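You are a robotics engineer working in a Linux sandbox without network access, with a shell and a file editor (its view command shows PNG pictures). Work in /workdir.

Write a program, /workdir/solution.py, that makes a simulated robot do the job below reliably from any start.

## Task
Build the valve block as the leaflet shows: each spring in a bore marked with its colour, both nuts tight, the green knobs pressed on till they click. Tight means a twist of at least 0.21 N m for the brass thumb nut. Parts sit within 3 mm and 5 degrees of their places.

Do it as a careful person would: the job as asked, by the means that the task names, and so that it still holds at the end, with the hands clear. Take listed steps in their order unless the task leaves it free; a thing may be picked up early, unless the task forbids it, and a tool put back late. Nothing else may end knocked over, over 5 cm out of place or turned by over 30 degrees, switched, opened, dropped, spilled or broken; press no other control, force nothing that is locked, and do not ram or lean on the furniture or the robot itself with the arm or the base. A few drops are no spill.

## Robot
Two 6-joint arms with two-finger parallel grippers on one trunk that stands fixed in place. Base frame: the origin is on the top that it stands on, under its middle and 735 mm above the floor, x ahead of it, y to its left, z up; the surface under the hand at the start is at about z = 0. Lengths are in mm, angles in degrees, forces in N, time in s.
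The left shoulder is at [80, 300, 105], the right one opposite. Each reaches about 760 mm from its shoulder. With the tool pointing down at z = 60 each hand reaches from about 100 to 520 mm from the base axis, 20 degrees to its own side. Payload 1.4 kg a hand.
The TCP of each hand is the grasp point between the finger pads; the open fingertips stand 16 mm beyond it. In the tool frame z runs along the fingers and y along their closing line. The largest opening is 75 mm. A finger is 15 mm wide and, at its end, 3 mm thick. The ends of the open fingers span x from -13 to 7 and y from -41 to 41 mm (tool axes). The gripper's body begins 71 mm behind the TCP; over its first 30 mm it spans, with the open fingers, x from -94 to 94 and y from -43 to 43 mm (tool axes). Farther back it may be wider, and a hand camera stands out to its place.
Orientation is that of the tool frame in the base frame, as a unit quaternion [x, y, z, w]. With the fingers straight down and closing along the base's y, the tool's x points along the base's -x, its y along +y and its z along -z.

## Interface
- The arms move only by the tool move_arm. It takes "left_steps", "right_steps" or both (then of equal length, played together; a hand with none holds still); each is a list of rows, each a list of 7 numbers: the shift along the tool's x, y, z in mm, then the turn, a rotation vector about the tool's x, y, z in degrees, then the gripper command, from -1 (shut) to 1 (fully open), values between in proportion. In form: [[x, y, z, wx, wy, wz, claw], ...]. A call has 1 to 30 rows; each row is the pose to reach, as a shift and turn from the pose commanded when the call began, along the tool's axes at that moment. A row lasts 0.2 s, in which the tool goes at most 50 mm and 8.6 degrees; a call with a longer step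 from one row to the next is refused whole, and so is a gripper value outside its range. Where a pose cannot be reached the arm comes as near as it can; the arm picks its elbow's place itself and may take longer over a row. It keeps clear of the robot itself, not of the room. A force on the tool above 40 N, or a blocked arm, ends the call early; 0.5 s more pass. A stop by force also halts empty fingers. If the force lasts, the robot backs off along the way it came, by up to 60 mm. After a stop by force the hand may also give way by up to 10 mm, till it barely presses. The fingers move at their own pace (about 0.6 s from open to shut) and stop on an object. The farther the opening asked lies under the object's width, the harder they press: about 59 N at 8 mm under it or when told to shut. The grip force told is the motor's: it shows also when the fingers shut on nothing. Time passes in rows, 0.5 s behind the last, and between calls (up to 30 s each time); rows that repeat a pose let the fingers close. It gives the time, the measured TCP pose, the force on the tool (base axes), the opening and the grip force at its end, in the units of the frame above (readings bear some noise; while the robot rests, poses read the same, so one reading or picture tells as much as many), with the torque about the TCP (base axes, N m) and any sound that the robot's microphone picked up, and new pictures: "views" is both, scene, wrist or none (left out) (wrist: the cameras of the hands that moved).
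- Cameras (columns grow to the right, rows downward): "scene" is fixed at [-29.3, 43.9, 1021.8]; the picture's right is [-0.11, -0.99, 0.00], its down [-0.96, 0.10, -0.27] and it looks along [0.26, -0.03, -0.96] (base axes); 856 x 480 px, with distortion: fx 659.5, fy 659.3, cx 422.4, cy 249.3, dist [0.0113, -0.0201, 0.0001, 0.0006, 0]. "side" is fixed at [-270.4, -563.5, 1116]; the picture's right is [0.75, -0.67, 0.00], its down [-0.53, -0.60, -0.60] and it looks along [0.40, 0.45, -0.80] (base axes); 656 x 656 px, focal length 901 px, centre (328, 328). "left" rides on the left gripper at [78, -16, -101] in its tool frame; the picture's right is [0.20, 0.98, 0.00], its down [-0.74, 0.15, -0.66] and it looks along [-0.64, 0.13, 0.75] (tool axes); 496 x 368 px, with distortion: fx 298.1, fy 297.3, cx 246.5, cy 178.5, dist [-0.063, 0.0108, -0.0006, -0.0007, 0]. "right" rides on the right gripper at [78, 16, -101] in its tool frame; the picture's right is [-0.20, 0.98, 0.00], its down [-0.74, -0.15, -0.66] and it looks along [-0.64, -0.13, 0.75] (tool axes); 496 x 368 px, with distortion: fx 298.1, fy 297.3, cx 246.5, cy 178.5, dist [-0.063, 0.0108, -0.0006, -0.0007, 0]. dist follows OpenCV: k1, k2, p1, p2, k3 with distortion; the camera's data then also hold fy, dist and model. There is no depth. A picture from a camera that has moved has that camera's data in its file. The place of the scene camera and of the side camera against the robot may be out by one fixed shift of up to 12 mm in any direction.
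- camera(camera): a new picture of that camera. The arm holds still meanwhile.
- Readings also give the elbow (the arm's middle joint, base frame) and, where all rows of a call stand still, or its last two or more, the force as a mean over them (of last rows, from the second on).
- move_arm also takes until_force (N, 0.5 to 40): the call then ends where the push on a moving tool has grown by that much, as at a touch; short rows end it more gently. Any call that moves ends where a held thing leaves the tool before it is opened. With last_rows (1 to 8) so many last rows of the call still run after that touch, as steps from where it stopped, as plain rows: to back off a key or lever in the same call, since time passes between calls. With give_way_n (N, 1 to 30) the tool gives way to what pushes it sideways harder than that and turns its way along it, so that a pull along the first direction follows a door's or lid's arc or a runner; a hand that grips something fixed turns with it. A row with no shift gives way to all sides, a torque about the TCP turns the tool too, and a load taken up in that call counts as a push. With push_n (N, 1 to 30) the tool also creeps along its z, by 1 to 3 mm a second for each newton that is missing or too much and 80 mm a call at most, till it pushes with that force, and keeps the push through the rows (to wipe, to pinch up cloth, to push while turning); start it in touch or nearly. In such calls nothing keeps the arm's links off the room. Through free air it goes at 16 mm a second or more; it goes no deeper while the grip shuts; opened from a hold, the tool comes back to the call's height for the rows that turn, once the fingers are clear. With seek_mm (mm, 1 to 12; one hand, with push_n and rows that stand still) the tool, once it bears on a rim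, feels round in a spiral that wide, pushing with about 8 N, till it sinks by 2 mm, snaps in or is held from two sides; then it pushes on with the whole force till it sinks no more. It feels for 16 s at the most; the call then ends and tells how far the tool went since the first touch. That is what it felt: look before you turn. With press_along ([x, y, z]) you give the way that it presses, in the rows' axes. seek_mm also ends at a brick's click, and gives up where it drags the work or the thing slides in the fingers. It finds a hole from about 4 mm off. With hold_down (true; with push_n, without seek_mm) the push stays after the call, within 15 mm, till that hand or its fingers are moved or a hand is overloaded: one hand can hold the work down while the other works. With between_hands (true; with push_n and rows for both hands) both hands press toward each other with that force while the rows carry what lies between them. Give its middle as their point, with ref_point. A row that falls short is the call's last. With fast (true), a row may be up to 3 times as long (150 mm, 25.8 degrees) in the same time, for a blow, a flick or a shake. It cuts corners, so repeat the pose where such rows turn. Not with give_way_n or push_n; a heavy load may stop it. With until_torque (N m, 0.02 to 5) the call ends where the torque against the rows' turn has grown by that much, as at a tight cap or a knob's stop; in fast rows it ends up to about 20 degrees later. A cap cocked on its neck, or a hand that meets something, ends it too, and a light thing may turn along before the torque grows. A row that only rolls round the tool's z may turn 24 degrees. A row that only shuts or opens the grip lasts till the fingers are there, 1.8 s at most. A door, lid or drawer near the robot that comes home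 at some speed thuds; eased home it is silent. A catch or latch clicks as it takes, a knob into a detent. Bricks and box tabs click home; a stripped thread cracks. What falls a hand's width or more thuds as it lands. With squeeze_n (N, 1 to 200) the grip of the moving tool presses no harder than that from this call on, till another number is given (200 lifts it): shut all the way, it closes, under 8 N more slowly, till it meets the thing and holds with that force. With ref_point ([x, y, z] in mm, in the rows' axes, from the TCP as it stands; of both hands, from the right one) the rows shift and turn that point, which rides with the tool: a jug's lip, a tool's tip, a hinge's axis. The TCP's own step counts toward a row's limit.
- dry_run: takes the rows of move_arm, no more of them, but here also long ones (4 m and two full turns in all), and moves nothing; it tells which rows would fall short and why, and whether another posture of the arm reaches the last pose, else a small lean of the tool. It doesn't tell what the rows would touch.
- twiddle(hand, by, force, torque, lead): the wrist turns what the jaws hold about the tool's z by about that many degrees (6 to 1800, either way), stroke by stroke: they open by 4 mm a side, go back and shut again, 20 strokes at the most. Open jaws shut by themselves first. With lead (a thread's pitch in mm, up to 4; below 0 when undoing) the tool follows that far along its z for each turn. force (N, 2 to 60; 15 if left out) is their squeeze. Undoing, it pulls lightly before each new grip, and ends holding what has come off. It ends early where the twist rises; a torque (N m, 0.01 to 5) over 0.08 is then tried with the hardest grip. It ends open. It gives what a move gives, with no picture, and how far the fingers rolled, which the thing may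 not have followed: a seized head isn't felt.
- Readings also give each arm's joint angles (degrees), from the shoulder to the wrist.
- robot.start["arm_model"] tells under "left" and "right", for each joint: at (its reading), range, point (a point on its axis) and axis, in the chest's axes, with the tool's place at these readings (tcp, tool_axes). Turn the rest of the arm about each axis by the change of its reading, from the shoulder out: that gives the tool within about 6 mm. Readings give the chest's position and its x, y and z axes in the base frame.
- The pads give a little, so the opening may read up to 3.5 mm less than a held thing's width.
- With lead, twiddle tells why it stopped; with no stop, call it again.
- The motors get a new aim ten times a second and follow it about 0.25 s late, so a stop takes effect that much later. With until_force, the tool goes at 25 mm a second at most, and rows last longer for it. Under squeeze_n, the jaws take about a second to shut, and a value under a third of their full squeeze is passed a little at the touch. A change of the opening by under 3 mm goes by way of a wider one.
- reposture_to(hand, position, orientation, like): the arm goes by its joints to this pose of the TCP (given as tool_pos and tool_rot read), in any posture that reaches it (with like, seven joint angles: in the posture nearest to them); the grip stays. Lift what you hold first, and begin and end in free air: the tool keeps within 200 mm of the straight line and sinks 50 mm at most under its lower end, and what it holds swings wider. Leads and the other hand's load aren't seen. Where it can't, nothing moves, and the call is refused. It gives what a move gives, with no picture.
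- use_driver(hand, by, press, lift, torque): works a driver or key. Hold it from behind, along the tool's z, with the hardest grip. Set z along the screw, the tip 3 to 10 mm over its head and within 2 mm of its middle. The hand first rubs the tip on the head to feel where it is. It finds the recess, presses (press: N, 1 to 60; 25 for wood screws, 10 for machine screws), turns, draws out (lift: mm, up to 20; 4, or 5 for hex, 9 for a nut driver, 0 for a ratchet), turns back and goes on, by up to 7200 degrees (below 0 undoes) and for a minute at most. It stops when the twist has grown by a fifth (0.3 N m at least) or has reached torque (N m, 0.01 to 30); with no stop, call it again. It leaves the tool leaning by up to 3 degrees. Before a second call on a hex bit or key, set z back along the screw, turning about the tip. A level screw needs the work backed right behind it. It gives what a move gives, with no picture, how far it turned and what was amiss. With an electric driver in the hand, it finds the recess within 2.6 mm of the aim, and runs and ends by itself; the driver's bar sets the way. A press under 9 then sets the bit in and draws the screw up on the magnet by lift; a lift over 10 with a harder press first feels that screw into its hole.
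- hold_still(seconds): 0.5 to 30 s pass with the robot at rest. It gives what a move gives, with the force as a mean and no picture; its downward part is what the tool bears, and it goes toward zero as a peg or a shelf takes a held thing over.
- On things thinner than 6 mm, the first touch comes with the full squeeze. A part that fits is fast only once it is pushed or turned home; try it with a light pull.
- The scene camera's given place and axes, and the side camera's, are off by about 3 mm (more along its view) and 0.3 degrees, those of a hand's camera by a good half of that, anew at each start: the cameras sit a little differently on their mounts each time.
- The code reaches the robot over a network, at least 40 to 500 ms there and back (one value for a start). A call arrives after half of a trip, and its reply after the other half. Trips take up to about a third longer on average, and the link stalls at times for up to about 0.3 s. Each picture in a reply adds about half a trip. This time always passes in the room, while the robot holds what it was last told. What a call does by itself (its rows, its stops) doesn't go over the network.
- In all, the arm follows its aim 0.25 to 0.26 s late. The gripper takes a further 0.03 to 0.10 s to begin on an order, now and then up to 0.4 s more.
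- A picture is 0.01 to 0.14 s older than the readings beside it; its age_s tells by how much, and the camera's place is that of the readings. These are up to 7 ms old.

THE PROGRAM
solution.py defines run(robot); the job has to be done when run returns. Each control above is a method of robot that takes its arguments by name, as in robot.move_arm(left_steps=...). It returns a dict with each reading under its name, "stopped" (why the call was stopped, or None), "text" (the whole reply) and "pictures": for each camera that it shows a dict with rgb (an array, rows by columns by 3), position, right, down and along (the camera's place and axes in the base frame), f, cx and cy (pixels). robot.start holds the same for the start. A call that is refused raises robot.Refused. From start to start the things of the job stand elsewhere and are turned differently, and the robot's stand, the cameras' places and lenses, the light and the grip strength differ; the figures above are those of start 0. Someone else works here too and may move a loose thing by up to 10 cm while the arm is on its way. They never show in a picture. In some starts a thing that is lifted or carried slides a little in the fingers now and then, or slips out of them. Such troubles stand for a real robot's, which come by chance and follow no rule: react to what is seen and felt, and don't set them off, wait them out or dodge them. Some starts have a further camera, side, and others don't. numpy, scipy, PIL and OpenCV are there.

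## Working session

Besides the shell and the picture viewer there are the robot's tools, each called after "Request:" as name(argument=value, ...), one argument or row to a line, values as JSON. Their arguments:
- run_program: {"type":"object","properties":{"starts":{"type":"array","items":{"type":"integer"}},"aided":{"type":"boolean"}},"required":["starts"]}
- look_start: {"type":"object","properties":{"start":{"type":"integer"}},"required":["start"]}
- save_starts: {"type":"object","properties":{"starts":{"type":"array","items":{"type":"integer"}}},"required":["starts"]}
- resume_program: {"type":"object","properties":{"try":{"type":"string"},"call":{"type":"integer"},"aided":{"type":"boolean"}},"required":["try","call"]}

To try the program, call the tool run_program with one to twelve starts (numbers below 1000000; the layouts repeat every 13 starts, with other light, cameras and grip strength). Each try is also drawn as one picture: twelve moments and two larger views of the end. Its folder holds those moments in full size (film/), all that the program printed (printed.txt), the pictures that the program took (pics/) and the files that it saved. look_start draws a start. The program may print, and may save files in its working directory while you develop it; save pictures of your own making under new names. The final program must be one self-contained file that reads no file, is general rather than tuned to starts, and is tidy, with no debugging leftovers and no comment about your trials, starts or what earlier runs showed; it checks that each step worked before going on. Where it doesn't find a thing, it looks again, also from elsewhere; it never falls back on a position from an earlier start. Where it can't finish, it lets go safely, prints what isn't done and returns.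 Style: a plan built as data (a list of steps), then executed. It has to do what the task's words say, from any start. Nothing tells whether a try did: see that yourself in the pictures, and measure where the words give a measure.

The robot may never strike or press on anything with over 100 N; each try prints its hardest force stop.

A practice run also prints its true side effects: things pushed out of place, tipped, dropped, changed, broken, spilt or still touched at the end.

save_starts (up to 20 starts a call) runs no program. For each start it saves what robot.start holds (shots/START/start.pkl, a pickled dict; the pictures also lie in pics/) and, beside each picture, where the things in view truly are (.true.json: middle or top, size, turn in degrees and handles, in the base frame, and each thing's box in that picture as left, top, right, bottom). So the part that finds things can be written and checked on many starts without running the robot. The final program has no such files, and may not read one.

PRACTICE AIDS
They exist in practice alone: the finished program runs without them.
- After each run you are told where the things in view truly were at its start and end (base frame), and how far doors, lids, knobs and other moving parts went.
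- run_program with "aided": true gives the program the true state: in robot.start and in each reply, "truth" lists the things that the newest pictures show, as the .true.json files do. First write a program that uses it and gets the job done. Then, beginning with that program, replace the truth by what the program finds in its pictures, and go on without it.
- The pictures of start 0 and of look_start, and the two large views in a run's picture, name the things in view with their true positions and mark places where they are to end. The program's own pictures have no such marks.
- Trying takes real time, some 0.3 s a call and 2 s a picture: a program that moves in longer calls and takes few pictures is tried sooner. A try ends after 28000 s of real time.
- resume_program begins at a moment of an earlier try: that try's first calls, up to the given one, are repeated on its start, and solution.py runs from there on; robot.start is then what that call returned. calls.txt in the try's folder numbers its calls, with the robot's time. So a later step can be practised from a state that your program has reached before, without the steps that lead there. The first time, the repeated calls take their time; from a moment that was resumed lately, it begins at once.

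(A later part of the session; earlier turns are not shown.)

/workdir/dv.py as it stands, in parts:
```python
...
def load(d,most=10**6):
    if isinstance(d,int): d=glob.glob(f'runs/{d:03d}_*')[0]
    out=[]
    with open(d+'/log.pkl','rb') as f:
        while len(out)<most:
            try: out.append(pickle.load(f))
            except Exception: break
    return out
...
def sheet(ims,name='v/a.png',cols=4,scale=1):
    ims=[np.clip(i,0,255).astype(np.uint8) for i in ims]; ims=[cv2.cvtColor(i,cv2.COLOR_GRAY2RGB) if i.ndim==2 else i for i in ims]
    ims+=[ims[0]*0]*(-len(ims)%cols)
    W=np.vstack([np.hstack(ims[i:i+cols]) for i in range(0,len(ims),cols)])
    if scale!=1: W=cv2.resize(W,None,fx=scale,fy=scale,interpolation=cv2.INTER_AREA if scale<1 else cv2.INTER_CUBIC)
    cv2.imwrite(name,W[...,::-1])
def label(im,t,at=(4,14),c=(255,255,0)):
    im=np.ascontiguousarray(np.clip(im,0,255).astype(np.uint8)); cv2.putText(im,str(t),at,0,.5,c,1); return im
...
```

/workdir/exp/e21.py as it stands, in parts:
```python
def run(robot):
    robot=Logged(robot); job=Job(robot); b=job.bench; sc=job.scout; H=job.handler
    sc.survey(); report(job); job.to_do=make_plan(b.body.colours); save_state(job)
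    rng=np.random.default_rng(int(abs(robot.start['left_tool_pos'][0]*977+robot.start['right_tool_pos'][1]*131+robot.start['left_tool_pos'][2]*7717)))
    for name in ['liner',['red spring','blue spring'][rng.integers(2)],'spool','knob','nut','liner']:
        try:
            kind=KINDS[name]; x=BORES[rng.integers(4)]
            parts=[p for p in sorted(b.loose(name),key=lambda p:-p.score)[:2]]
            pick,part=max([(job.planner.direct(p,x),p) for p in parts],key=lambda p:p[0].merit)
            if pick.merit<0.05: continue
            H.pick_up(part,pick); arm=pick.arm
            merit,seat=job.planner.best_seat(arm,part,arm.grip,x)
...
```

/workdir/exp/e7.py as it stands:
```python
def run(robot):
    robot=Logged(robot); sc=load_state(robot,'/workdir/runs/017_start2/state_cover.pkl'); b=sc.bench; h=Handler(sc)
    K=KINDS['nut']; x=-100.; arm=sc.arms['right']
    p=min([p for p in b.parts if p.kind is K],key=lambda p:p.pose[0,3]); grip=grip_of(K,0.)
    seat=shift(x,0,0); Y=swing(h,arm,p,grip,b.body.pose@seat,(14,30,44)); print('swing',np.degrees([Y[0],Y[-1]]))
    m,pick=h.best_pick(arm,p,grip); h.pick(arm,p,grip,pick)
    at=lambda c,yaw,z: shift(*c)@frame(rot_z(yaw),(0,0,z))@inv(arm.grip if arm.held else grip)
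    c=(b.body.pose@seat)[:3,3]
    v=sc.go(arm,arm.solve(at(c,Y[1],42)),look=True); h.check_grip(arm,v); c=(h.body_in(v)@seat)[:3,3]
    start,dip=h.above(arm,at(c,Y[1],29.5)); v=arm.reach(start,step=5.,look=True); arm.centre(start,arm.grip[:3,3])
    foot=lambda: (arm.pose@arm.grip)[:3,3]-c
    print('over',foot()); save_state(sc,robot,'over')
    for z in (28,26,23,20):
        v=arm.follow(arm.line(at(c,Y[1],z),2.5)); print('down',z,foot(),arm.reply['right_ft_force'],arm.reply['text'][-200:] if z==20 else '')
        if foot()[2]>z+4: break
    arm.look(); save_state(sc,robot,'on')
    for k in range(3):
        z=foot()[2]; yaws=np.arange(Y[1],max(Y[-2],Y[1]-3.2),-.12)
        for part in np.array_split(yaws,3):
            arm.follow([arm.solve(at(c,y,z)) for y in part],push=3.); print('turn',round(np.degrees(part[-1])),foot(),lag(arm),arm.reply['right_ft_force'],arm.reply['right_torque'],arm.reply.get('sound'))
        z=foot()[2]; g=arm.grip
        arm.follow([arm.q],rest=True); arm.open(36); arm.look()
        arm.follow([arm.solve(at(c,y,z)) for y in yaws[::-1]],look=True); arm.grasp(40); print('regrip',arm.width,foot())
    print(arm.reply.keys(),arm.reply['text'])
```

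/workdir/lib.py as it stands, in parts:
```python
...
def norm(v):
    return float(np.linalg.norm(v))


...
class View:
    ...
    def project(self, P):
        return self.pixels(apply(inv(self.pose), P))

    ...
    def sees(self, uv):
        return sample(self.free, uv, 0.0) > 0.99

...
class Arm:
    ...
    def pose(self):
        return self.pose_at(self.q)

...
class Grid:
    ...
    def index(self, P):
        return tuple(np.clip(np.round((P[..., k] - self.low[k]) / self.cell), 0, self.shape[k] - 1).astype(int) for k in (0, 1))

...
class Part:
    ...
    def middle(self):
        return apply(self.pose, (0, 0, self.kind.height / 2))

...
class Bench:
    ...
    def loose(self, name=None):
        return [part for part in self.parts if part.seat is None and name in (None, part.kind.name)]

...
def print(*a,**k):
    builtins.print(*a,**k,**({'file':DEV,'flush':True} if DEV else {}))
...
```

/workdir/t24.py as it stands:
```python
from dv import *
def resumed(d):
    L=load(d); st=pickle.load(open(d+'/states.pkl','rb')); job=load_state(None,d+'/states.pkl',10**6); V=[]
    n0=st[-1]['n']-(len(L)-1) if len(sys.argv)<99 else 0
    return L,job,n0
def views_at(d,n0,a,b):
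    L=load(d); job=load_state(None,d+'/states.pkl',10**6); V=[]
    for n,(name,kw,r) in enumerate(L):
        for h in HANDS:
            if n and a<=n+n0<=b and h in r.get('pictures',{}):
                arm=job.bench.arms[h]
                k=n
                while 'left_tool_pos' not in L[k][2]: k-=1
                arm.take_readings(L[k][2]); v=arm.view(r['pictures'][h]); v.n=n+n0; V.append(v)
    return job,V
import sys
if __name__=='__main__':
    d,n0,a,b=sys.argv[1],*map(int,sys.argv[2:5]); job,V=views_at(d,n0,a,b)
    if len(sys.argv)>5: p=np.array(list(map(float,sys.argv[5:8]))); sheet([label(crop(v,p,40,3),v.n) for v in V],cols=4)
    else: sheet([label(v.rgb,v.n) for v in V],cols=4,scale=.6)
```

Request:
run_program(
  starts=[78,79,80,81,82,83,84,85,86,87,88,89],
)

```text
start 78: the program ran to its end; ended at 2333 s after 863 calls; force stops 0; side effects: none; picture: runs/037_start78/film.png
truly, at the start (base frame, mm): valve liner middle [322.0, 127.0, 22.0], turned -74.0 degrees; valve spring middle [230.0, -148.0, 29.0], turned -95.0 degrees; valve spool middle [286.0, -114.0, 37.0], turned -95.0 degrees; valve liner middle [376.0, -85.0, 22.0], turned 2.0 degrees; valve spring middle [234.0, -109.0, 29.0], turned -95.0 degrees; valve spool middle [282.0, -153.0, 37.0], turned -95.0 degrees; valve liner middle [226.0, 389.0, 22.0], turned -151.0 degrees; valve spring middle [227.0, -188.0, 29.0], turned -95.0 degrees; valve spool middle [278.0, -193.0, 37.0], turned -95.0 degrees; valve liner middle [307.0, 34.0, 22.0], turned -86.0 degrees; valve spring middle [223.0, -228.0, 29.0], turned -95.0 degrees; valve spool middle [275.0, -233.0, 37.0], turned -95.0 degrees; fibre gasket middle [297.0, 285.0, 15.0], turned -92.0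 degrees; valve cover middle [238.0, 251.0, 21.0], turned 178.0 degrees; spool knob middle [-17.0, -150.0, 8.0], turned -164.0 degrees; spool knob middle [119.0, -55.0, 8.0], turned -70.0 degrees
truly, at the end (base frame, mm): valve spring middle [210.0, -6.0, 17.0], turned -136.0 degrees; valve spool middle [210.0, 31.0, 58.0], turned 32.0 degrees; valve liner middle [210.0, -7.0, 30.0], turned -28.0 degrees; valve spring middle [210.0, 31.0, 17.0], turned -146.0 degrees; valve spool middle [210.0, 107.0, 58.0], turned -106.0 degrees; valve liner middle [210.0, 107.0, 30.0], turned 152.0 degrees; valve spring middle [210.0, 69.0, 17.0], turned -117.0 degrees; valve spool middle [210.0, -7.0, 58.0], turned -126.0 degrees; valve liner middle [210.0, 69.0, 30.0], turned -76.0 degrees; valve spring middle [209.0, 108.0, 17.0], turned 74.0 degrees; valve spool middle [211.0, 69.0, 58.0], turned 68.0 degrees; fibre gasket middle [211.0, 50.0, 51.0], turned -90.0 degrees; valve cover middle [210.0, 49.0, 58.0], turned 90.0 degrees; spool knob middle [210.0, 107.0, 88.0], turned -51.0 degrees; spool knob middle [210.0, 31.0, 88.0], turned -144.0 degrees; spool knob middle [210.0, -7.0, 88.0], turned -150.0 degrees
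left 0 calls 863 wall 2225 cpu 236
TROUBLE call 118 liner 57.0: the liner is not where it was
TROUBLE call 247 spool -57.0: the spool is not where it was
TROUBLE call 783 knob 57.0: no knob is to be seen

start 79: the program ran to its end; ended at 2582 s after 855 calls; force stops 0; side effects: none; picture: runs/037_start79/film.png
truly, at the start (base frame, mm): valve liner middle [281.0, 170.0, 22.0], turned -31.0 degrees; valve spring middle [284.0, -321.0, 29.0], turned -71.0 degrees; valve spool middle [320.0, -266.0, 37.0], turned -71.0 degrees; valve liner middle [329.0, -170.0, 22.0], turned -123.0 degrees; valve spring middle [271.0, -283.0, 29.0], turned -71.0 degrees; valve spool middle [333.0, -304.0, 37.0], turned -71.0 degrees; valve liner middle [58.0, 131.0, 22.0], turned 140.0 degrees; valve spring middle [296.0, -359.0, 29.0], turned -71.0 degrees; valve spool middle [346.0, -342.0, 37.0], turned -71.0 degrees; valve liner middle [221.0, 251.0, 22.0], turned -178.0 degrees; valve spring middle [309.0, -396.0, 29.0], turned -71.0 degrees; valve spool middle [359.0, -380.0, 37.0], turned -71.0 degrees; fibre gasket middle [349.0, 151.0, 21.0], turned -86.0 degrees; valve cover middle [311.0, 325.0, 15.0], turned -96.0 degrees; spool knob middle [73.0, -172.0, 8.0], turned 173.0 degrees; spool knob middle [475.0, -447.0, 8.0], turned -56.0 degrees
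truly, at the end (base frame, mm): valve spring middle [260.0, -43.0, 17.0], turned -70.0 degrees; valve spool middle [260.0, -119.0, 58.0], turned -81.0 degrees; valve liner middle [260.0, -157.0, 30.0], turned -127.0 degrees; valve spring middle [261.0, -80.0, 17.0], turned -80.0 degrees; valve spool middle [260.0, -43.0, 58.0], turned -71.0 degrees; valve liner middle [260.0, -119.0, 30.0], turned -19.0 degrees; valve spring middle [260.0, -119.0, 17.0], turned -64.0 degrees; valve spool middle [260.0, -81.0, 58.0], turned -57.0 degrees; valve liner middle [260.0, -81.0, 30.0], turned 167.0 degrees; valve spring middle [260.0, -157.0, 17.0], turned -52.0 degrees; valve spool middle [260.0, -157.0, 58.0], turned -61.0 degrees; fibre gasket middle [260.0, -100.0, 51.0], turned -90.0 degrees; valve cover middle [260.0, -100.0, 58.0], turned 90.0 degrees; spool knob middle [260.0, -81.0, 88.0], turned -88.0 degrees; spool knob middle [260.0, -119.0, 88.0], turned -37.0 degrees; spool knob middle [260.0, -157.0, 88.0], turned 109.0 degrees
left 0 calls 855 wall 2375 cpu 243
TROUBLE call 77 liner -57.0: the liner is not where it was
TROUBLE call 172 liner 19.0: the liner slipped out of the left hand

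start 80: the program ran to its end; ended at 1709 s after 681 calls; force stops 0; side effects: none; picture: runs/037_start80/film.png
truly, at the start (base frame, mm): valve liner middle [194.0, 35.0, 22.0], turned 84.0 degrees; valve spring middle [248.0, -204.0, 29.0], turned -91.0 degrees; valve spool middle [301.0, -165.0, 37.0], turned -91.0 degrees; valve liner middle [209.0, 164.0, 22.0], turned 97.0 degrees; valve spring middle [249.0, -164.0, 29.0], turned -91.0 degrees; valve spool middle [300.0, -205.0, 37.0], turned -91.0 degrees; valve liner middle [322.0, 37.0, 22.0], turned -25.0 degrees; valve spring middle [248.0, -244.0, 29.0], turned -91.0 degrees; valve spool middle [300.0, -245.0, 37.0], turned -91.0 degrees; valve liner middle [420.0, 58.0, 22.0], turned 78.0 degrees; valve spring middle [247.0, -284.0, 29.0], turned -91.0 degrees; valve spool middle [299.0, -285.0, 37.0], turned -91.0 degrees; fibre gasket middle [315.0, 262.0, 15.0], turned -85.0 degrees; valve cover middle [418.0, -101.0, 6.0], turned -77.0 degrees; spool knob middle [329.0, -44.0, 8.0], turned -169.0 degrees; spool knob middle [496.0, -324.0, 8.0], turned 12.0 degrees
truly, at the end (base frame, mm): valve liner middle [261.0, 57.0, 30.0], turned 164.0 degrees; valve spring middle [260.0, -56.0, 17.0], turned -101.0 degrees; valve spool middle [260.0, -19.0, 58.0], turned -131.0 degrees; valve liner middle [260.0, -57.0, 30.0], turned 40.0 degrees; valve spring middle [260.0, -18.0, 17.0], turned -113.0 degrees; valve spool middle [261.0, 57.0, 58.0], turned 58.0 degrees; valve liner middle [260.0, 19.0, 30.0], turned -15.0 degrees; valve spring middle [260.0, 18.0, 17.0], turned -112.0 degrees; valve spool middle [260.0, -57.0, 58.0], turned -103.0 degrees; valve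 spring middle [261.0, 58.0, 17.0], turned 68.0 degrees; valve spool middle [260.0, 19.0, 58.0], turned 79.0 degrees; fibre gasket middle [259.0, 0.0, 51.0], turned -90.0 degrees; valve cover middle [260.0, 1.0, 58.0], turned -90.0 degrees; spool knob middle [260.0, 19.0, 88.0], turned 162.0 degrees; spool knob middle [260.0, -19.0, 88.0], turned -18.0 degrees; spool knob middle [261.0, 57.0, 88.0], turned -118.0 degrees
left 0 calls 681 wall 1802 cpu 147
TROUBLE call 554 knob -57.0: the knob is not where it was

start 81: the program ran to its end; ended at 2093 s after 692 calls; force stops 0; side effects: none; picture: runs/037_start81/film.png
truly, at the start (base frame, mm): valve liner middle [241.0, 325.0, 22.0], turned 129.0 degrees; valve spring middle [342.0, -278.0, 29.0], turned -92.0 degrees; valve spool middle [395.0, -240.0, 37.0], turned -92.0 degrees; valve liner middle [360.0, -166.0, 22.0], turned 48.0 degrees; valve spring middle [343.0, -239.0, 29.0], turned -92.0 degrees; valve spool middle [394.0, -280.0, 37.0], turned -92.0 degrees; valve liner middle [151.0, 167.0, 22.0], turned 164.0 degrees; valve spring middle [341.0, -318.0, 29.0], turned -92.0 degrees; valve spool middle [393.0, -320.0, 37.0], turned -92.0 degrees; valve liner middle [481.0, -142.0, 22.0], turned 90.0 degrees; valve spring middle [339.0, -358.0, 29.0], turned -92.0 degrees; valve spool middle [391.0, -360.0, 37.0], turned -92.0 degrees; fibre gasket middle [334.0, 103.0, 15.0], turned -88.0 degrees; valve cover middle [322.0, 186.0, 22.0], turned -151.0 degrees; spool knob middle [347.0, -436.0, 8.0], turned -144.0 degrees; spool knob middle [438.0, -17.0, 8.0], turned 119.0 degrees
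truly, at the end (base frame, mm): valve liner middle [260.0, -119.0, 30.0], turned -61.0 degrees; valve spring middle [260.0, -43.0, 17.0], turned -93.0 degrees; valve spool middle [259.0, -81.0, 58.0], turned -102.0 degrees; valve liner middle [260.0, -157.0, 30.0], turned 28.0 degrees; valve spring middle [259.0, -82.0, 17.0], turned -103.0 degrees; valve spool middle [260.0, -43.0, 58.0], turned -92.0 degrees; valve liner middle [260.0, -81.0, 30.0], turned 50.0 degrees; valve spring middle [259.0, -119.0, 17.0], turned -92.0 degrees; valve spool middle [260.0, -119.0, 58.0], turned -92.0 degrees; valve liner middle [260.0, -43.0, 30.0], turned -41.0 degrees; valve spring middle [260.0, -158.0, 17.0], turned -81.0 degrees; valve spool middle [260.0, -157.0, 58.0], turned -82.0 degrees; fibre gasket middle [261.0, -100.0, 51.0], turned -90.0 degrees; valve cover middle [260.0, -100.0, 58.0], turned 90.0 degrees; spool knob middle [260.0, -119.0, 88.0], turned -113.0 degrees; spool knob middle [260.0, -43.0, 88.0], turned 179.0 degrees
left 0 calls 692 wall 2104 cpu 141
TROUBLE call 598 knob 19.0: the knob is not where it was

start 82: the program ran to its end; ended at 1717 s after 668 calls; force stops 0; side effects: none; picture: runs/037_start82/film.png
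truly, at the start (base frame, mm): valve liner middle [431.0, 64.0, 22.0], turned -148.0 degrees; valve spring middle [269.0, -207.0, 29.0], turned -94.0 degrees; valve spool middle [324.0, -170.0, 37.0], turned -94.0 degrees; valve liner middle [331.0, -36.0, 22.0], turned 67.0 degrees; valve spring middle [272.0, -167.0, 29.0], turned -94.0 degrees; valve spool middle [321.0, -210.0, 37.0], turned -94.0 degrees; valve liner middle [145.0, 259.0, 22.0], turned -118.0 degrees; valve spring middle [267.0, -247.0, 29.0], turned -94.0 degrees; valve spool middle [319.0, -250.0, 37.0], turned -94.0 degrees; valve liner middle [360.0, 396.0, 22.0], turned 55.0 degrees; valve spring middle [265.0, -287.0, 29.0], turned -94.0 degrees; valve spool middle [316.0, -290.0, 37.0], turned -94.0 degrees; fibre gasket middle [364.0, 189.0, 30.0], turned -91.0 degrees; valve cover middle [446.0, 293.0, 17.0], turned 10.0 degrees; spool knob middle [133.0, 47.0, 8.0], turned -152.0 degrees; spool knob middle [370.0, -109.0, 8.0], turned -90.0 degrees
truly, at the end (base frame, mm): valve liner middle [260.0, 19.0, 30.0], turned 163.0 degrees; valve spring middle [260.0, -57.0, 17.0], turned -114.0 degrees; valve spool middle [260.0, 57.0, 58.0], turned -104.0 degrees; valve liner middle [260.0, -19.0, 30.0], turned 57.0 degrees; valve spring middle [260.0, 19.0, 17.0], turned 48.0 degrees; valve spool middle [260.0, -19.0, 58.0], turned -104.0 degrees; valve liner middle [260.0, -57.0, 30.0], turned 73.0 degrees; valve spring middle [260.0, -19.0, 17.0], turned -105.0 degrees; valve spool middle [260.0, -58.0, 58.0], turned 56.0 degrees; valve liner middle [260.0, 57.0, 30.0], turned 36.0 degrees; valve spring middle [259.0, 57.0, 17.0], turned -84.0 degrees; valve spool middle [260.0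, 19.0, 58.0], turned -64.0 degrees; fibre gasket middle [260.0, -1.0, 51.0], turned -90.0 degrees; valve cover middle [260.0, 0.0, 58.0], turned 90.0 degrees; spool knob middle [260.0, 57.0, 88.0], turned -82.0 degrees; spool knob middle [260.0, -19.0, 88.0], turned -121.0 degrees
left 0 calls 668 wall 1865 cpu 169
TROUBLE call 209 gasket 0.0: no gasket is to be seen

start 83: the program ran to its end; ended at 1702 s after 664 calls; force stops 0; side effects: none; picture: runs/037_start83/film.png
truly, at the start (base frame, mm): valve liner middle [173.0, -152.0, 22.0], turned 137.0 degrees; valve spring middle [252.0, -412.0, 29.0], turned -105.0 degrees; valve spool middle [313.0, -387.0, 37.0], turned -105.0 degrees; valve liner middle [404.0, -118.0, 22.0], turned -130.0 degrees; valve spring middle [263.0, -373.0, 29.0], turned -105.0 degrees; valve spool middle [303.0, -426.0, 37.0], turned -105.0 degrees; valve liner middle [188.0, -38.0, 22.0], turned -126.0 degrees; valve spring middle [242.0, -451.0, 29.0], turned -105.0 degrees; valve spool middle [292.0, -464.0, 37.0], turned -105.0 degrees; valve liner middle [247.0, 139.0, 22.0], turned 95.0 degrees; valve spring middle [232.0, -489.0, 29.0], turned -105.0 degrees; valve spool middle [282.0, -503.0, 37.0], turned -105.0 degrees; fibre gasket middle [343.0, 43.0, 15.0], turned -84.0 degrees; valve cover middle [112.0, 39.0, 6.0], turned 88.0 degrees; spool knob middle [406.0, -473.0, 8.0], turned 165.0 degrees; spool knob middle [204.0, -224.0, 8.0], turned 15.0 degrees
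truly, at the end (base frame, mm): valve liner middle [260.0, -181.0, 30.0], turned 86.0 degrees; valve spring middle [260.0, -257.0, 17.0], turned -34.0 degrees; valve spool middle [260.0, -257.0, 58.0], turned -85.0 degrees; valve liner middle [260.0, -257.0, 30.0], turned -160.0 degrees; valve spring middle [259.0, -219.0, 17.0], turned -85.0 degrees; valve spool middle [260.0, -144.0, 58.0], turned -75.0 degrees; valve liner middle [260.0, -219.0, 30.0], turned 164.0 degrees; valve spring middle [260.0, -181.0, 17.0], turned -65.0 degrees; valve spool middle [260.0, -181.0, 58.0], turned -65.0 degrees; valve liner middle [260.0, -144.0, 30.0], turned 135.0 degrees; valve spring middle [261.0, -143.0, 17.0], turned -65.0 degrees; valve spool middle [260.0, -219.0, 58.0], turned -65.0 degrees; fibre gasket middle [260.0, -199.0, 51.0], turned -90.0 degrees; valve cover middle [260.0, -201.0, 58.0], turned 90.0 degrees; spool knob middle [260.0, -257.0, 88.0], turned -166.0 degrees; spool knob middle [260.0, -144.0, 88.0], turned -135.0 degrees
left 0 calls 664 wall 1854 cpu 124

start 84: the program ran to its end; ended at 1865 s after 709 calls; force stops 0; side effects: none; picture: runs/037_start84/film.png
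truly, at the start (base frame, mm): valve liner middle [63.0, -86.0, 22.0], turned 83.0 degrees; valve spring middle [252.0, -301.0, 29.0], turned -84.0 degrees; valve spool middle [299.0, -256.0, 37.0], turned -84.0 degrees; valve liner middle [97.0, 139.0, 22.0], turned 167.0 degrees; valve spring middle [247.0, -261.0, 29.0], turned -84.0 degrees; valve spool middle [303.0, -295.0, 37.0], turned -84.0 degrees; valve liner middle [232.0, 94.0, 22.0], turned 16.0 degrees; valve spring middle [256.0, -341.0, 29.0], turned -84.0 degrees; valve spool middle [308.0, -335.0, 37.0], turned -84.0 degrees; valve liner middle [144.0, 23.0, 22.0], turned -39.0 degrees; valve spring middle [260.0, -380.0, 29.0], turned -84.0 degrees; valve spool middle [312.0, -375.0, 37.0], turned -84.0 degrees; fibre gasket middle [346.0, 123.0, 21.0], turned -94.0 degrees; valve cover middle [320.0, 314.0, 14.0], turned -74.0 degrees; spool knob middle [388.0, -163.0, 8.0], turned -116.0 degrees; spool knob middle [432.0, -440.0, 8.0], turned 112.0 degrees
truly, at the end (base frame, mm): valve liner middle [260.0, -43.0, 30.0], turned 3.0 degrees; valve spring middle [260.0, -158.0, 17.0], turned -84.0 degrees; valve spool middle [260.0, -119.0, 58.0], turned -94.0 degrees; valve liner middle [261.0, -81.0, 30.0], turned -3.0 degrees; valve spring middle [260.0, -81.0, 17.0], turned -94.0 degrees; valve spool middle [261.0, -81.0, 58.0], turned -85.0 degrees; valve liner middle [260.0, -119.0, 30.0], turned 7.0 degrees; valve spring middle [260.0, -119.0, 17.0], turned -71.0 degrees; valve spool middle [261.0, -43.0, 58.0], turned -74.0 degrees; valve liner middle [260.0, -157.0, 30.0], turned -112.0 degrees; valve spring middle [260.0, -43.0, 17.0], turned -65.0 degrees; valve spool middle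 [260.0, -157.0, 58.0], turned -64.0 degrees; fibre gasket middle [260.0, -99.0, 51.0], turned -90.0 degrees; valve cover middle [261.0, -100.0, 58.0], turned -90.0 degrees; spool knob middle [260.0, -157.0, 88.0], turned -136.0 degrees; spool knob middle [260.0, -119.0, 88.0], turned 132.0 degrees
left 0 calls 709 wall 1900 cpu 146
TROUBLE call 81 liner -57.0: the liner is not where it was

start 85: the program ran to its end; ended at 1911 s after 705 calls; force stops 0; side effects: none; picture: runs/037_start85/film.png
truly, at the start (base frame, mm): valve liner middle [123.0, 69.0, 22.0], turned 95.0 degrees; valve spring middle [296.0, -311.0, 29.0], turned -85.0 degrees; valve spool middle [344.0, -267.0, 37.0], turned -85.0 degrees; valve liner middle [319.0, -119.0, 22.0], turned -150.0 degrees; valve spring middle [293.0, -272.0, 29.0], turned -85.0 degrees; valve spool middle [348.0, -307.0, 37.0], turned -85.0 degrees; valve liner middle [260.0, 163.0, 22.0], turned -165.0 degrees; valve spring middle [299.0, -351.0, 29.0], turned -85.0 degrees; valve spool middle [351.0, -347.0, 37.0], turned -85.0 degrees; valve liner middle [209.0, 287.0, 22.0], turned 26.0 degrees; valve spring middle [302.0, -391.0, 29.0], turned -85.0 degrees; valve spool middle [354.0, -387.0, 37.0], turned -85.0 degrees; fibre gasket middle [346.0, 199.0, 15.0], turned -98.0 degrees; valve cover middle [428.0, -30.0, 14.0], turned 95.0 degrees; spool knob middle [441.0, -146.0, 8.0], turned -100.0 degrees; spool knob middle [129.0, -178.0, 8.0], turned -24.0 degrees
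truly, at the end (base frame, mm): valve liner middle [260.0, -69.0, 30.0], turned 15.0 degrees; valve spring middle [259.0, 8.0, 17.0], turned -85.0 degrees; valve spool middle [260.0, -107.0, 58.0], turned -96.0 degrees; valve liner middle [260.0, -107.0, 30.0], turned -180.0 degrees; valve spring middle [260.0, -31.0, 17.0], turned -96.0 degrees; valve spool middle [260.0, 7.0, 58.0], turned -85.0 degrees; valve liner middle [260.0, -31.0, 30.0], turned -125.0 degrees; valve spring middle [260.0, -69.0, 17.0], turned -64.0 degrees; valve spool middle [260.0, -69.0, 58.0], turned -149.0 degrees; valve liner middle [260.0, 7.0, 30.0], turned 15.0 degrees; valve spring middle [259.0, -107.0, 17.0], turned -66.0 degrees; valve spool middle [260.0, -31.0, 58.0], turned -65.0 degrees; fibre gasket middle [260.0, -51.0, 51.0], turned -90.0 degrees; valve cover middle [260.0, -49.0, 58.0], turned 90.0 degrees; spool knob middle [260.0, 7.0, 88.0], turned -110.0 degrees; spool knob middle [260.0, -69.0, 88.0], turned -64.0 degrees
left 0 calls 705 wall 2007 cpu 144
TROUBLE call 187 spool -19.0: the spool slipped out of the right hand

start 86: the program ran to its end; ended at 1674 s after 633 calls; force stops 0; side effects: none; picture: runs/037_start86/film.png
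truly, at the start (base frame, mm): valve liner middle [223.0, 276.0, 22.0], turned 97.0 degrees; valve spring middle [331.0, -208.0, 29.0], turned -94.0 degrees; valve spool middle [385.0, -172.0, 37.0], turned -94.0 degrees; valve liner middle [272.0, 231.0, 22.0], turned 0.0 degrees; valve spring middle [334.0, -168.0, 29.0], turned -94.0 degrees; valve spool middle [382.0, -212.0, 37.0], turned -94.0 degrees; valve liner middle [180.0, 328.0, 22.0], turned -61.0 degrees; valve spring middle [328.0, -248.0, 29.0], turned -94.0 degrees; valve spool middle [379.0, -252.0, 37.0], turned -94.0 degrees; valve liner middle [495.0, 317.0, 22.0], turned 149.0 degrees; valve spring middle [325.0, -288.0, 29.0], turned -94.0 degrees; valve spool middle [376.0, -292.0, 37.0], turned -94.0 degrees; fibre gasket middle [334.0, 188.0, 15.0], turned -93.0 degrees; valve cover middle [450.0, 25.0, 15.0], turned -94.0 degrees; spool knob middle [416.0, -77.0, 11.0], turned 27.0 degrees; spool knob middle [376.0, -400.0, 8.0], turned -99.0 degrees
truly, at the end (base frame, mm): valve liner middle [260.0, -57.0, 30.0], turned -73.0 degrees; valve spring middle [261.0, 58.0, 17.0], turned -113.0 degrees; valve spool middle [260.0, 19.0, 58.0], turned 56.0 degrees; valve liner middle [260.0, 19.0, 30.0], turned 19.0 degrees; valve spring middle [260.0, -18.0, 17.0], turned -124.0 degrees; valve spool middle [260.0, 57.0, 58.0], turned -95.0 degrees; valve liner middle [260.0, -19.0, 30.0], turned -88.0 degrees; valve spring middle [260.0, 19.0, 17.0], turned -104.0 degrees; valve spool middle [260.0, -19.0, 58.0], turned -104.0 degrees; valve liner middle [260.0, 57.0, 30.0], turned 59.0 degrees; valve spring middle [259.0, -57.0, 17.0], turned -95.0 degrees; valve spool middle [260.0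, -57.0, 58.0], turned -95.0 degrees; fibre gasket middle [260.0, 0.0, 51.0], turned -90.0 degrees; valve cover middle [260.0, 0.0, 58.0], turned -90.0 degrees; spool knob middle [260.0, 19.0, 88.0], turned -6.0 degrees; spool knob middle [260.0, -19.0, 88.0], turned -99.0 degrees
left 0 calls 633 wall 1827 cpu 114

start 87: the program ran to its end; ended at 1796 s after 650 calls; force stops 0; side effects: none; picture: runs/037_start87/film.png
truly, at the start (base frame, mm): valve liner middle [329.0, -1.0, 22.0], turned 5.0 degrees; valve spring middle [254.0, -270.0, 29.0], turned -69.0 degrees; valve spool middle [289.0, -214.0, 37.0], turned -69.0 degrees; valve liner middle [289.0, 455.0, 22.0], turned 94.0 degrees; valve spring middle [240.0, -232.0, 29.0], turned -69.0 degrees; valve spool middle [303.0, -251.0, 37.0], turned -69.0 degrees; valve liner middle [135.0, -19.0, 22.0], turned 22.0 degrees; valve spring middle [268.0, -307.0, 29.0], turned -69.0 degrees; valve spool middle [317.0, -289.0, 37.0], turned -69.0 degrees; valve liner middle [177.0, 125.0, 22.0], turned -51.0 degrees; valve spring middle [282.0, -345.0, 29.0], turned -69.0 degrees; valve spool middle [331.0, -326.0, 37.0], turned -69.0 degrees; fibre gasket middle [337.0, 210.0, 15.0], turned -88.0 degrees; valve cover middle [445.0, 286.0, 20.0], turned -6.0 degrees; spool knob middle [128.0, -250.0, 8.0], turned 59.0 degrees; spool knob middle [384.0, -55.0, 8.0], turned -76.0 degrees
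truly, at the end (base frame, mm): valve spring middle [260.0, 56.0, 17.0], turned -75.0 degrees; valve spool middle [260.0, 19.0, 58.0], turned 81.0 degrees; valve liner middle [260.0, -19.0, 30.0], turned 64.0 degrees; valve spring middle [259.0, -19.0, 17.0], turned -89.0 degrees; valve spool middle [260.0, -57.0, 58.0], turned -79.0 degrees; valve liner middle [260.0, 19.0, 30.0], turned -58.0 degrees; valve spring middle [260.0, 20.0, 17.0], turned -78.0 degrees; valve spool middle [260.0, -19.0, 58.0], turned -70.0 degrees; valve liner middle [260.0, -57.0, 30.0], turned 162.0 degrees; valve spring middle [261.0, -56.0, 17.0], turned -51.0 degrees; valve spool middle [260.0, 57.0, 58.0], turned 121.0 degrees; fibre gasket middle [260.0, 0.0, 51.0], turned -90.0 degrees; valve cover middle [260.0, 0.0, 58.0], turned -90.0 degrees; spool knob middle [260.0, -57.0, 88.0], turned -131.0 degrees; spool knob middle [260.0, 57.0, 88.0], turned -126.0 degrees; spool knob middle [260.0, 19.0, 88.0], turned -115.0 degrees
left 0 calls 650 wall 1895 cpu 134

start 88: the program ran to its end; ended at 1490 s after 593 calls; force stops 0; side effects: none; picture: runs/037_start88/film.png
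truly, at the start (base frame, mm): valve liner middle [351.0, 266.0, 22.0], turned 108.0 degrees; valve spring middle [192.0, 28.0, 29.0], turned -70.0 degrees; valve spool middle [227.0, 84.0, 37.0], turned -70.0 degrees; valve liner middle [160.0, 299.0, 22.0], turned 24.0 degrees; valve spring middle [179.0, 66.0, 29.0], turned -70.0 degrees; valve spool middle [241.0, 46.0, 37.0], turned -70.0 degrees; valve liner middle [250.0, 669.0, 22.0], turned -144.0 degrees; valve spring middle [206.0, -9.0, 29.0], turned -70.0 degrees; valve spool middle [255.0, 9.0, 37.0], turned -70.0 degrees; valve liner middle [525.0, 592.0, 22.0], turned 43.0 degrees; valve spring middle [219.0, -47.0, 29.0], turned -70.0 degrees; valve spool middle [268.0, -29.0, 37.0], turned -70.0 degrees; fibre gasket middle [345.0, 535.0, 15.0], turned -82.0 degrees; valve cover middle [151.0, 528.0, 6.0], turned -72.0 degrees; spool knob middle [319.0, 379.0, 8.0], turned -50.0 degrees; spool knob middle [293.0, 156.0, 8.0], turned -87.0 degrees
truly, at the end (base frame, mm): valve liner middle [260.0, 243.0, 30.0], turned 117.0 degrees; valve spring middle [260.0, 356.0, 17.0], turned -10.0 degrees; valve spool middle [260.0, 281.0, 58.0], turned -19.0 degrees; valve liner middle [260.0, 319.0, 30.0], turned -5.0 degrees; valve spring middle [260.0, 280.0, 17.0], turned -11.0 degrees; valve spool middle [260.0, 243.0, 58.0], turned -20.0 degrees; valve liner middle [260.0, 281.0, 30.0], turned 136.0 degrees; valve spring middle [260.0, 318.0, 17.0], turned 0.0 degrees; valve spool middle [260.0, 319.0, 58.0], turned -9.0 degrees; valve liner middle [260.0, 357.0, 30.0], turned 4.0 degrees; valve spring middle [260.0, 243.0, 17.0], turned 0.0 degrees; valve spool middle [261.0, 357.0, 58.0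], turned -39.0 degrees; fibre gasket middle [260.0, 300.0, 51.0], turned -90.0 degrees; valve cover middle [260.0, 299.0, 58.0], turned -90.0 degrees; spool knob middle [260.0, 319.0, 88.0], turned -70.0 degrees; spool knob middle [261.0, 281.0, 88.0], turned -57.0 degrees
left 0 calls 593 wall 1640 cpu 99

start 89: the program ran to its end; ended at 3226 s after 1036 calls; force stops 0; side effects: none; picture: runs/037_start89/film.png
truly, at the start (base frame, mm): valve liner middle [113.0, 455.0, 22.0], turned 57.0 degrees; valve spring middle [234.0, -125.0, 29.0], turned -90.0 degrees; valve spool middle [286.0, -85.0, 37.0], turned -90.0 degrees; valve liner middle [337.0, 150.0, 22.0], turned 81.0 degrees; valve spring middle [234.0, -85.0, 29.0], turned -90.0 degrees; valve spool middle [286.0, -125.0, 37.0], turned -90.0 degrees; valve liner middle [399.0, 141.0, 22.0], turned 137.0 degrees; valve spring middle [234.0, -165.0, 29.0], turned -90.0 degrees; valve spool middle [286.0, -165.0, 37.0], turned -90.0 degrees; valve liner middle [345.0, 84.0, 22.0], turned 134.0 degrees; valve spring middle [234.0, -205.0, 29.0], turned -90.0 degrees; valve spool middle [286.0, -205.0, 37.0], turned -90.0 degrees; fibre gasket middle [351.0, 327.0, 15.0], turned -94.0 degrees; valve cover middle [265.0, 351.0, 6.0], turned 88.0 degrees; spool knob middle [365.0, -240.0, 8.0], turned 21.0 degrees; spool knob middle [400.0, -104.0, 8.0], turned 51.0 degrees
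truly, at the end (base frame, mm): valve liner middle [260.0, 157.0, 30.0], turned -14.0 degrees; valve spring middle [260.0, 157.0, 17.0], turned -130.0 degrees; valve spool middle [260.0, 43.0, 58.0], turned -109.0 degrees; valve liner middle [260.0, 43.0, 30.0], turned 112.0 degrees; valve spring middle [260.0, 81.0, 17.0], turned -79.0 degrees; valve spool middle [260.0, 81.0, 58.0], turned -44.0 degrees; valve liner middle [260.0, 119.0, 30.0], turned 158.0 degrees; valve spring middle [261.0, 120.0, 17.0], turned -31.0 degrees; valve spool middle [260.0, 119.0, 58.0], turned -77.0 degrees; valve liner middle [260.0, 81.0, 30.0], turned 173.0 degrees; valve spring middle [260.0, 44.0, 17.0], turned -106.0 degrees; valve spool middle [260.0, 157.0, 58.0], turned -80.0 degrees; fibre gasket middle [260.0, 100.0, 51.0], turned 90.0 degrees; valve cover middle [260.0, 100.0, 58.0], turned -90.0 degrees; spool knob middle [365.0, -240.0, 8.0], turned 21.0 degrees; spool knob middle [400.0, -104.0, 8.0], turned 51.0 degrees
left 5 calls 1036 wall 2607 cpu 372
TROUBLE call 811 nut 100.0: the fingers missed the nut
TROUBLE call 884 nut 100.0: the fingers missed the nut
TROUBLE call 959 nut 100.0: the fingers missed the nut
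TROUBLE call 1034 nut 100.0: the fingers missed the nut
```

```bash
cd /workdir && cp -r src old/src_037; awk '/nut/&&!s{s=1} /Step\(action=.screw/{p=1} p' runs/037_start89/dev.txt | grep -v "^  [a-z ]* (\|^  left\|^  right\|^body\|^  liner\|^  spool\|spring\|^  gasket\|^  cover" | cut -c1-200 | head -70
```

```text
Step(action='screw on', kind='nut', x=-100.0) call 354 t 1038.7 940.3
  pick nut left merit 0.91 score 0.85 [ 52.29 -90.17   0.  ] tilt 0 yaw -105 gape 45 call 354
  sight nut 0.93 51 [ 1.71 -0.43  0.2 ] [-0.01  0.   -0.  ]
  reached [ 0.46  0.05 -0.84]
  width 26.8 37.0 [ 0.56 -0.14 -0.83]
  grip 0.83 29 [ 0.21 -0.1   0.05] [-0.01 -0.06 -0.  ] w 26.8 | slid 0.91 32 [-0.18 -0.16  0.22] -2.4
  grip 0.77 27 [ 0.47 -0.02 -0.42] [-0.   -0.12 -0.  ] w 26.8 | slid 0.94 33 [ 0.91 -0.19 -1.31] -1.7
  body 0.62 77 [0.86 0.17 0.49] [-0.   -0.09  0.12]
  grip 0.83 29 [ 0.15 -0.02 -0.15] [-0.   -0.05 -0.  ] w 26.8 | slid 0.94 33 [ 0.35 -0.09 -0.75] -1.5
  body 0.66 81 [ 0.31 -0.19  0.08] [-0.07 -0.06 -0.02]
  over miss [-0.24 -0.27  0.66] -0.28
  peck [ 0.  0. 24.] [-1.28  0.27 23.18] [0.6, -3.1, 0.4]
  peck [-1.28  0.27 20.  ] [-0.31  0.5  21.35] [0.7, -0.6, 2.8]
  body 0.68 91 [ 0.58 -0.26  0.25] [ 0.03 -0.12  0.12]
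  height nut 0.78 42 [ 0.25 -0.21  0.4 ]
  swing left 0 [327.71 102.29] call 365
  body 0.93 40 [0.8  0.32 0.34] [-0.04 -0.02  0.08]
   twist 2 0.42 0.3 
   twist 3 0.53 0.38 
   twist 4 0.52 0.41 
   twist 5 0.49 0.39 
   twist 6 0.52 0.41 
   twist 7 0.51 0.39 
   twist 8 0.41 0.37 
   twist 9 0.39 0.34 
   twist 10 0.31 0.31 
   twist 11 0.33 0.27 
   twist 12 0.36 0.31 
   twist 13 0.39 0.36 
   twist 1 0.24 0.23 
   twist 2 0.47 0.44 
  tight after turns 6.9
  body 0.96 45 [-0.3   0.37 -0.08] [ 0.01 -0.06  0.06]
  height nut 0.78 43 [-0.35  0.37 -0.74]
Step(action='screw on', kind='nut', x=100.0) call 501 t 1320.1 940.3
## relay nut [ 145.73 -300.62    8.  ] [0. 0. 1.] -> [330.09  99.89   0.22] [-0.01  0.01  1.  ] call 501
  pick nut right merit 0.25 score 0.87 [ 145.73 -300.62    0.  ] tilt 25 yaw -36 gape 45 call 501
  sight nut 1.0 55 [0.3  1.95 0.15] [-0.01 -0.02 -0.  ]
  reached [ 1.12 -0.21 -4.58]
  width 26.1 33.4 [ 0.06  0.37 -4.43]
## stopped stopped in row 5 (right hand): the held thing left the tool; the commanded pose is now the measured one call 511
screw on the nut: the nut slipped out of the right hand
## TROUBLE call 513 nut 100.0: the nut slipped out of the right hand
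## stock 6 2 2 6 1 1 4 4
Step(action='screw on', kind='nut', x=100.0) call 572 t 1445.4 1530.6
  examine nut [ 147.34 -299.56    8.  ] [(0.82, array([ 147.38, -297.95,    8.  ]), array([-0.,  0.,  1.]), -5)] call 578
  pick nut right merit 0.13 score 0.89 [ 147.38 -297.95    0.  ] tilt 33 yaw -25 gape 45 call 578
  sight nut 0.84 38 [-0.09 -0.14  0.17] [ 0.01 -0.    0.  ]
  reached [  0.5   -0.28 -17.35]
  width 0.0 38.5 [ -1.4   -0.2  -16.45]
screw on the nut: the fingers missed the nut
## TROUBLE call 587 nut 100.0: the fingers missed the nut
## stock 4 2 2 8 1 1 2 5
Step(action='screw on', kind='nut', x=100.0) call 644 t 1709.5 1793.9
  examine nut [ 146.9  -299.37    8.  ] [(0.81, array([ 147.74, -298.54,    8.  ]), array([-0., -0.,  1.]), -12)] call 650
  pick nut right merit 0.17 score 0.91 [ 147.74 -298.54    0.  ] tilt 33 yaw -32 gape 45 call 650
  sight nut 0.89 40 [-0.16  1.    0.17] [-0.  0.  0.]
  reached [  0.38  -0.24 -15.96]
  width 0.0 42.3 [ -0.42  -1.43 -16.72]
screw on the nut: the fingers missed the nut
## TROUBLE call 661 nut 100.0: the fingers missed the nut
## stock 6 2 2 6 1 1 3 4
Step(action='screw on', kind='nut', x=100.0) call 719 t 1978.5 2064.9
  examine nut [ 147.19 -299.95    8.  ] [(0.82, array([ 147.8 , -295.92,    8.  ]), array([-0.,  0.,  1.]), -12)] call 725
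  pick nut right merit 0.22 score 0.87 [ 147.8  -295.93    0.  ] tilt 33 yaw -32 gape 45 call 725
  sight nut 0.91 41 [-0.13 -2.    0.17] [ 0.01 -0.01 -0.  ]
  reached [  1.39  -0.89 -16.32]
  width 0.0 42.6 [  0.26  -0.98 -16.41]
screw on the nut: the fingers missed the nut
## TROUBLE call 736 nut 100.0: the fingers missed the nut
```

View /workdir/runs/037_start89/film.png

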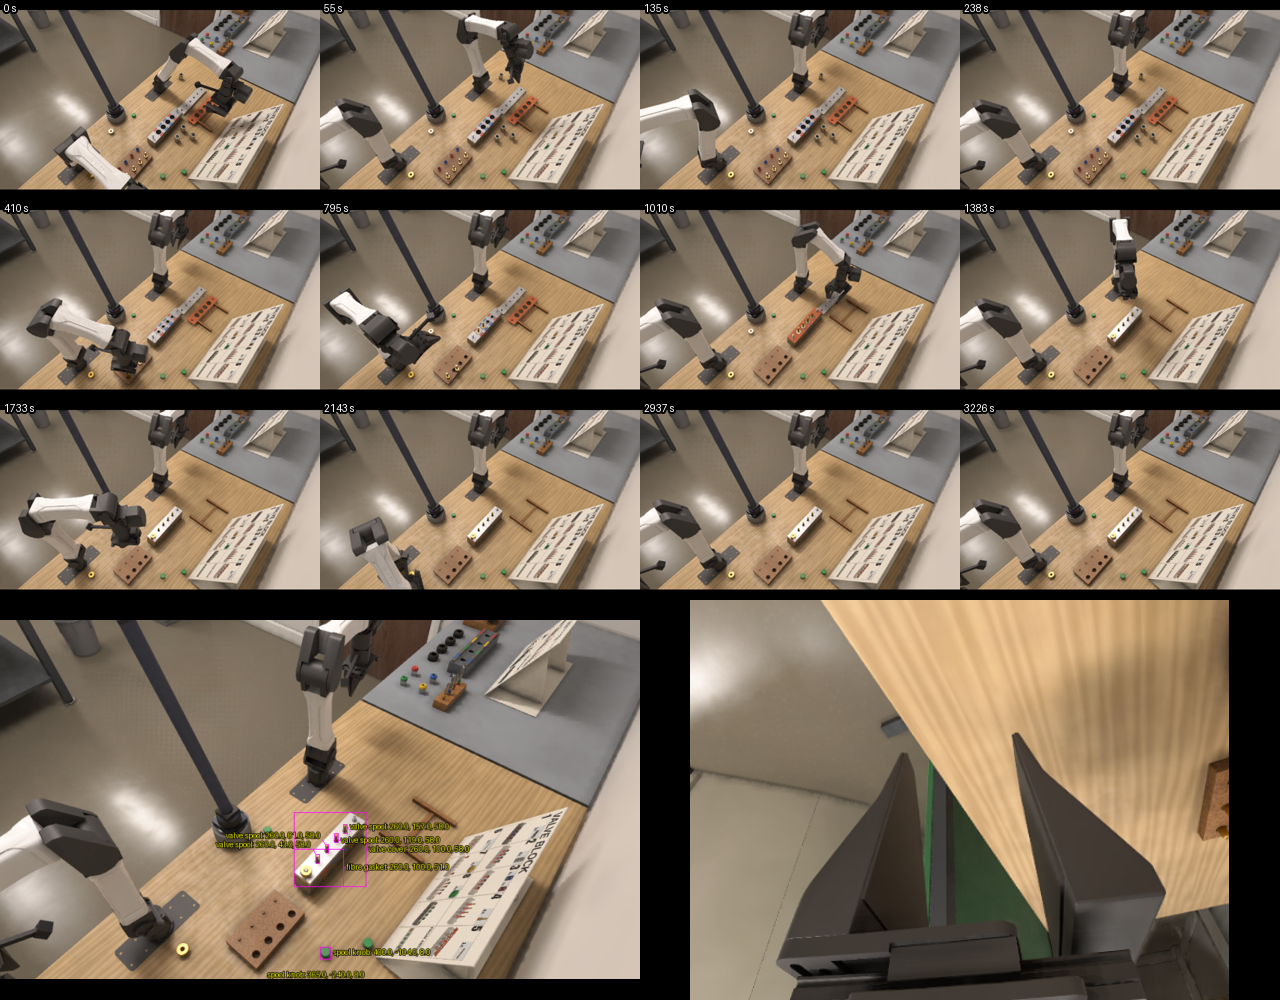

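```bash
cd /workdir && cat > t36.py <<'E'
from t24 import *
d='runs/037_start89'
L=load(d)
for n in range(645,662):
    r=L[n][2]
    if 'right_ft_force' in r: print(n,L[n][0],r['right_tool_pos'],r['right_ft_force'],r['right_torque'],r['stopped'])
job,V=views_at(d,0,26,56)
p=np.array([240,-400,20.])
V=[v for v in V if v.sees(v.project(p))]
V.sort(key=lambda v:norm(v.pose[:3,3]-p))
b=job.bench; g=b.grid
i0,j0=g.index(np.array([60,-580,0.])); i1,j1=g.index(np.array([420,-220,0.]))
im=np.dstack([np.clip(b.height[i0:i1,j0:j1]*4,0,255),b.bare[i0:i1,j0:j1]*80,b.cork[i0:i1,j0:j1]*200]).astype(np.uint8)[::-1,::-1]
im=cv2.resize(np.ascontiguousarray(im),(368,368),interpolation=cv2.INTER_NEAREST); im=np.pad(im,((0,0),(0,128),(0,0)))
sheet([label(v.rgb,v.n) for v in V[:5]]+[im],cols=3,scale=.9)
print([(p.kind.name,p.middle.round().tolist(),round(p.score,2)) for p in b.loose()])
E
python3 t36.py
```

```text
645 move_arm [18.2, -529.5, 170.7] [-0.7, 1.7, -1.1] [0.0, 0.04, 0.0] None
646 move_arm [18.2, -529.6, 170.8] [-0.1, 1.1, 0.0] [-0.01, 0.04, 0.02] None
647 move_arm [18.2, -529.8, 170.9] [0.3, 0.7, -0.8] [0.05, 0.03, 0.04] None
648 move_arm [18.2, -529.8, 171.0] [-0.4, 0.8, 0.0] [0.04, 0.05, 0.03] None
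649 move_arm [18.2, -530.0, 171.0] [-0.2, 0.8, -0.6] [0.0, -0.01, -0.01] None
650 move_arm [18.2, -530.0, 171.0] [-0.5, 0.3, -0.4] [0.01, 0.01, 0.02] None
651 move_arm [18.5, -530.1, 171.3] [0.0, 0.7, -0.7] [0.04, 0.02, 0.02] None
652 move_arm [18.5, -530.2, 171.3] [0.3, 0.7, 0.2] [0.02, -0.01, 0.05] None
653 move_arm [151.8, -298.7, 50.3] [-0.2, -1.2, 0.2] [0.04, 0.02, 0.0] None
654 move_arm [152.0, -297.5, 43.8] [-1.3, -0.4, 15.9] [-0.76, -1.64, -0.22] None
655 move_arm [152.5, -297.4, 43.3] [0.9, -1.5, 20.4] [-0.98, -2.01, -0.23] None
656 move_arm [151.1, -297.1, 42.7] [0.3, -2.0, 23.8] [-1.13, -2.39, -0.18] None
657 move_arm [152.2, -296.6, 45.0] [0.0, -1.8, 5.7] [-0.19, -0.57, -0.14] None
658 move_arm [152.4, -296.1, 45.2] [1.7, -1.9, 2.6] [-0.02, -0.12, -0.03] None
659 move_arm [152.5, -296.4, 45.0] [0.3, 0.0, 0.6] [0.04, -0.02, 0.01] None
660 move_arm [152.8, -296.3, 44.6] [1.1, 0.1, 0.3] [0.02, 0.03, 0.0] None
661 move_arm [152.7, -296.3, 44.6] [0.7, -1.4, -1.1] [0.0, 0.03, -0.04] None
[('liner', [220.0, -478.0, 22.0], 0.41), ('liner', [212.0, -424.0, 22.0], 0.4), ('liner', [220.0, -358.0, 22.0], 0.36), ('spool', [400.0, -426.0, 32.0], 0.19), ('knob', [400.0, -104.0, 8.0], 0.98), ('knob', [366.0, -242.0, 8.0], 0.97), ('knob', [462.0, -28.0, 8.0], 0.96), ('knob', [76.0, 58.0, 8.0], 0.96), ('nut', [146.0, -301.0, 8.0], 0.87), ('nut', [225.0, -882.0, 19.0], 0.58)]
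```

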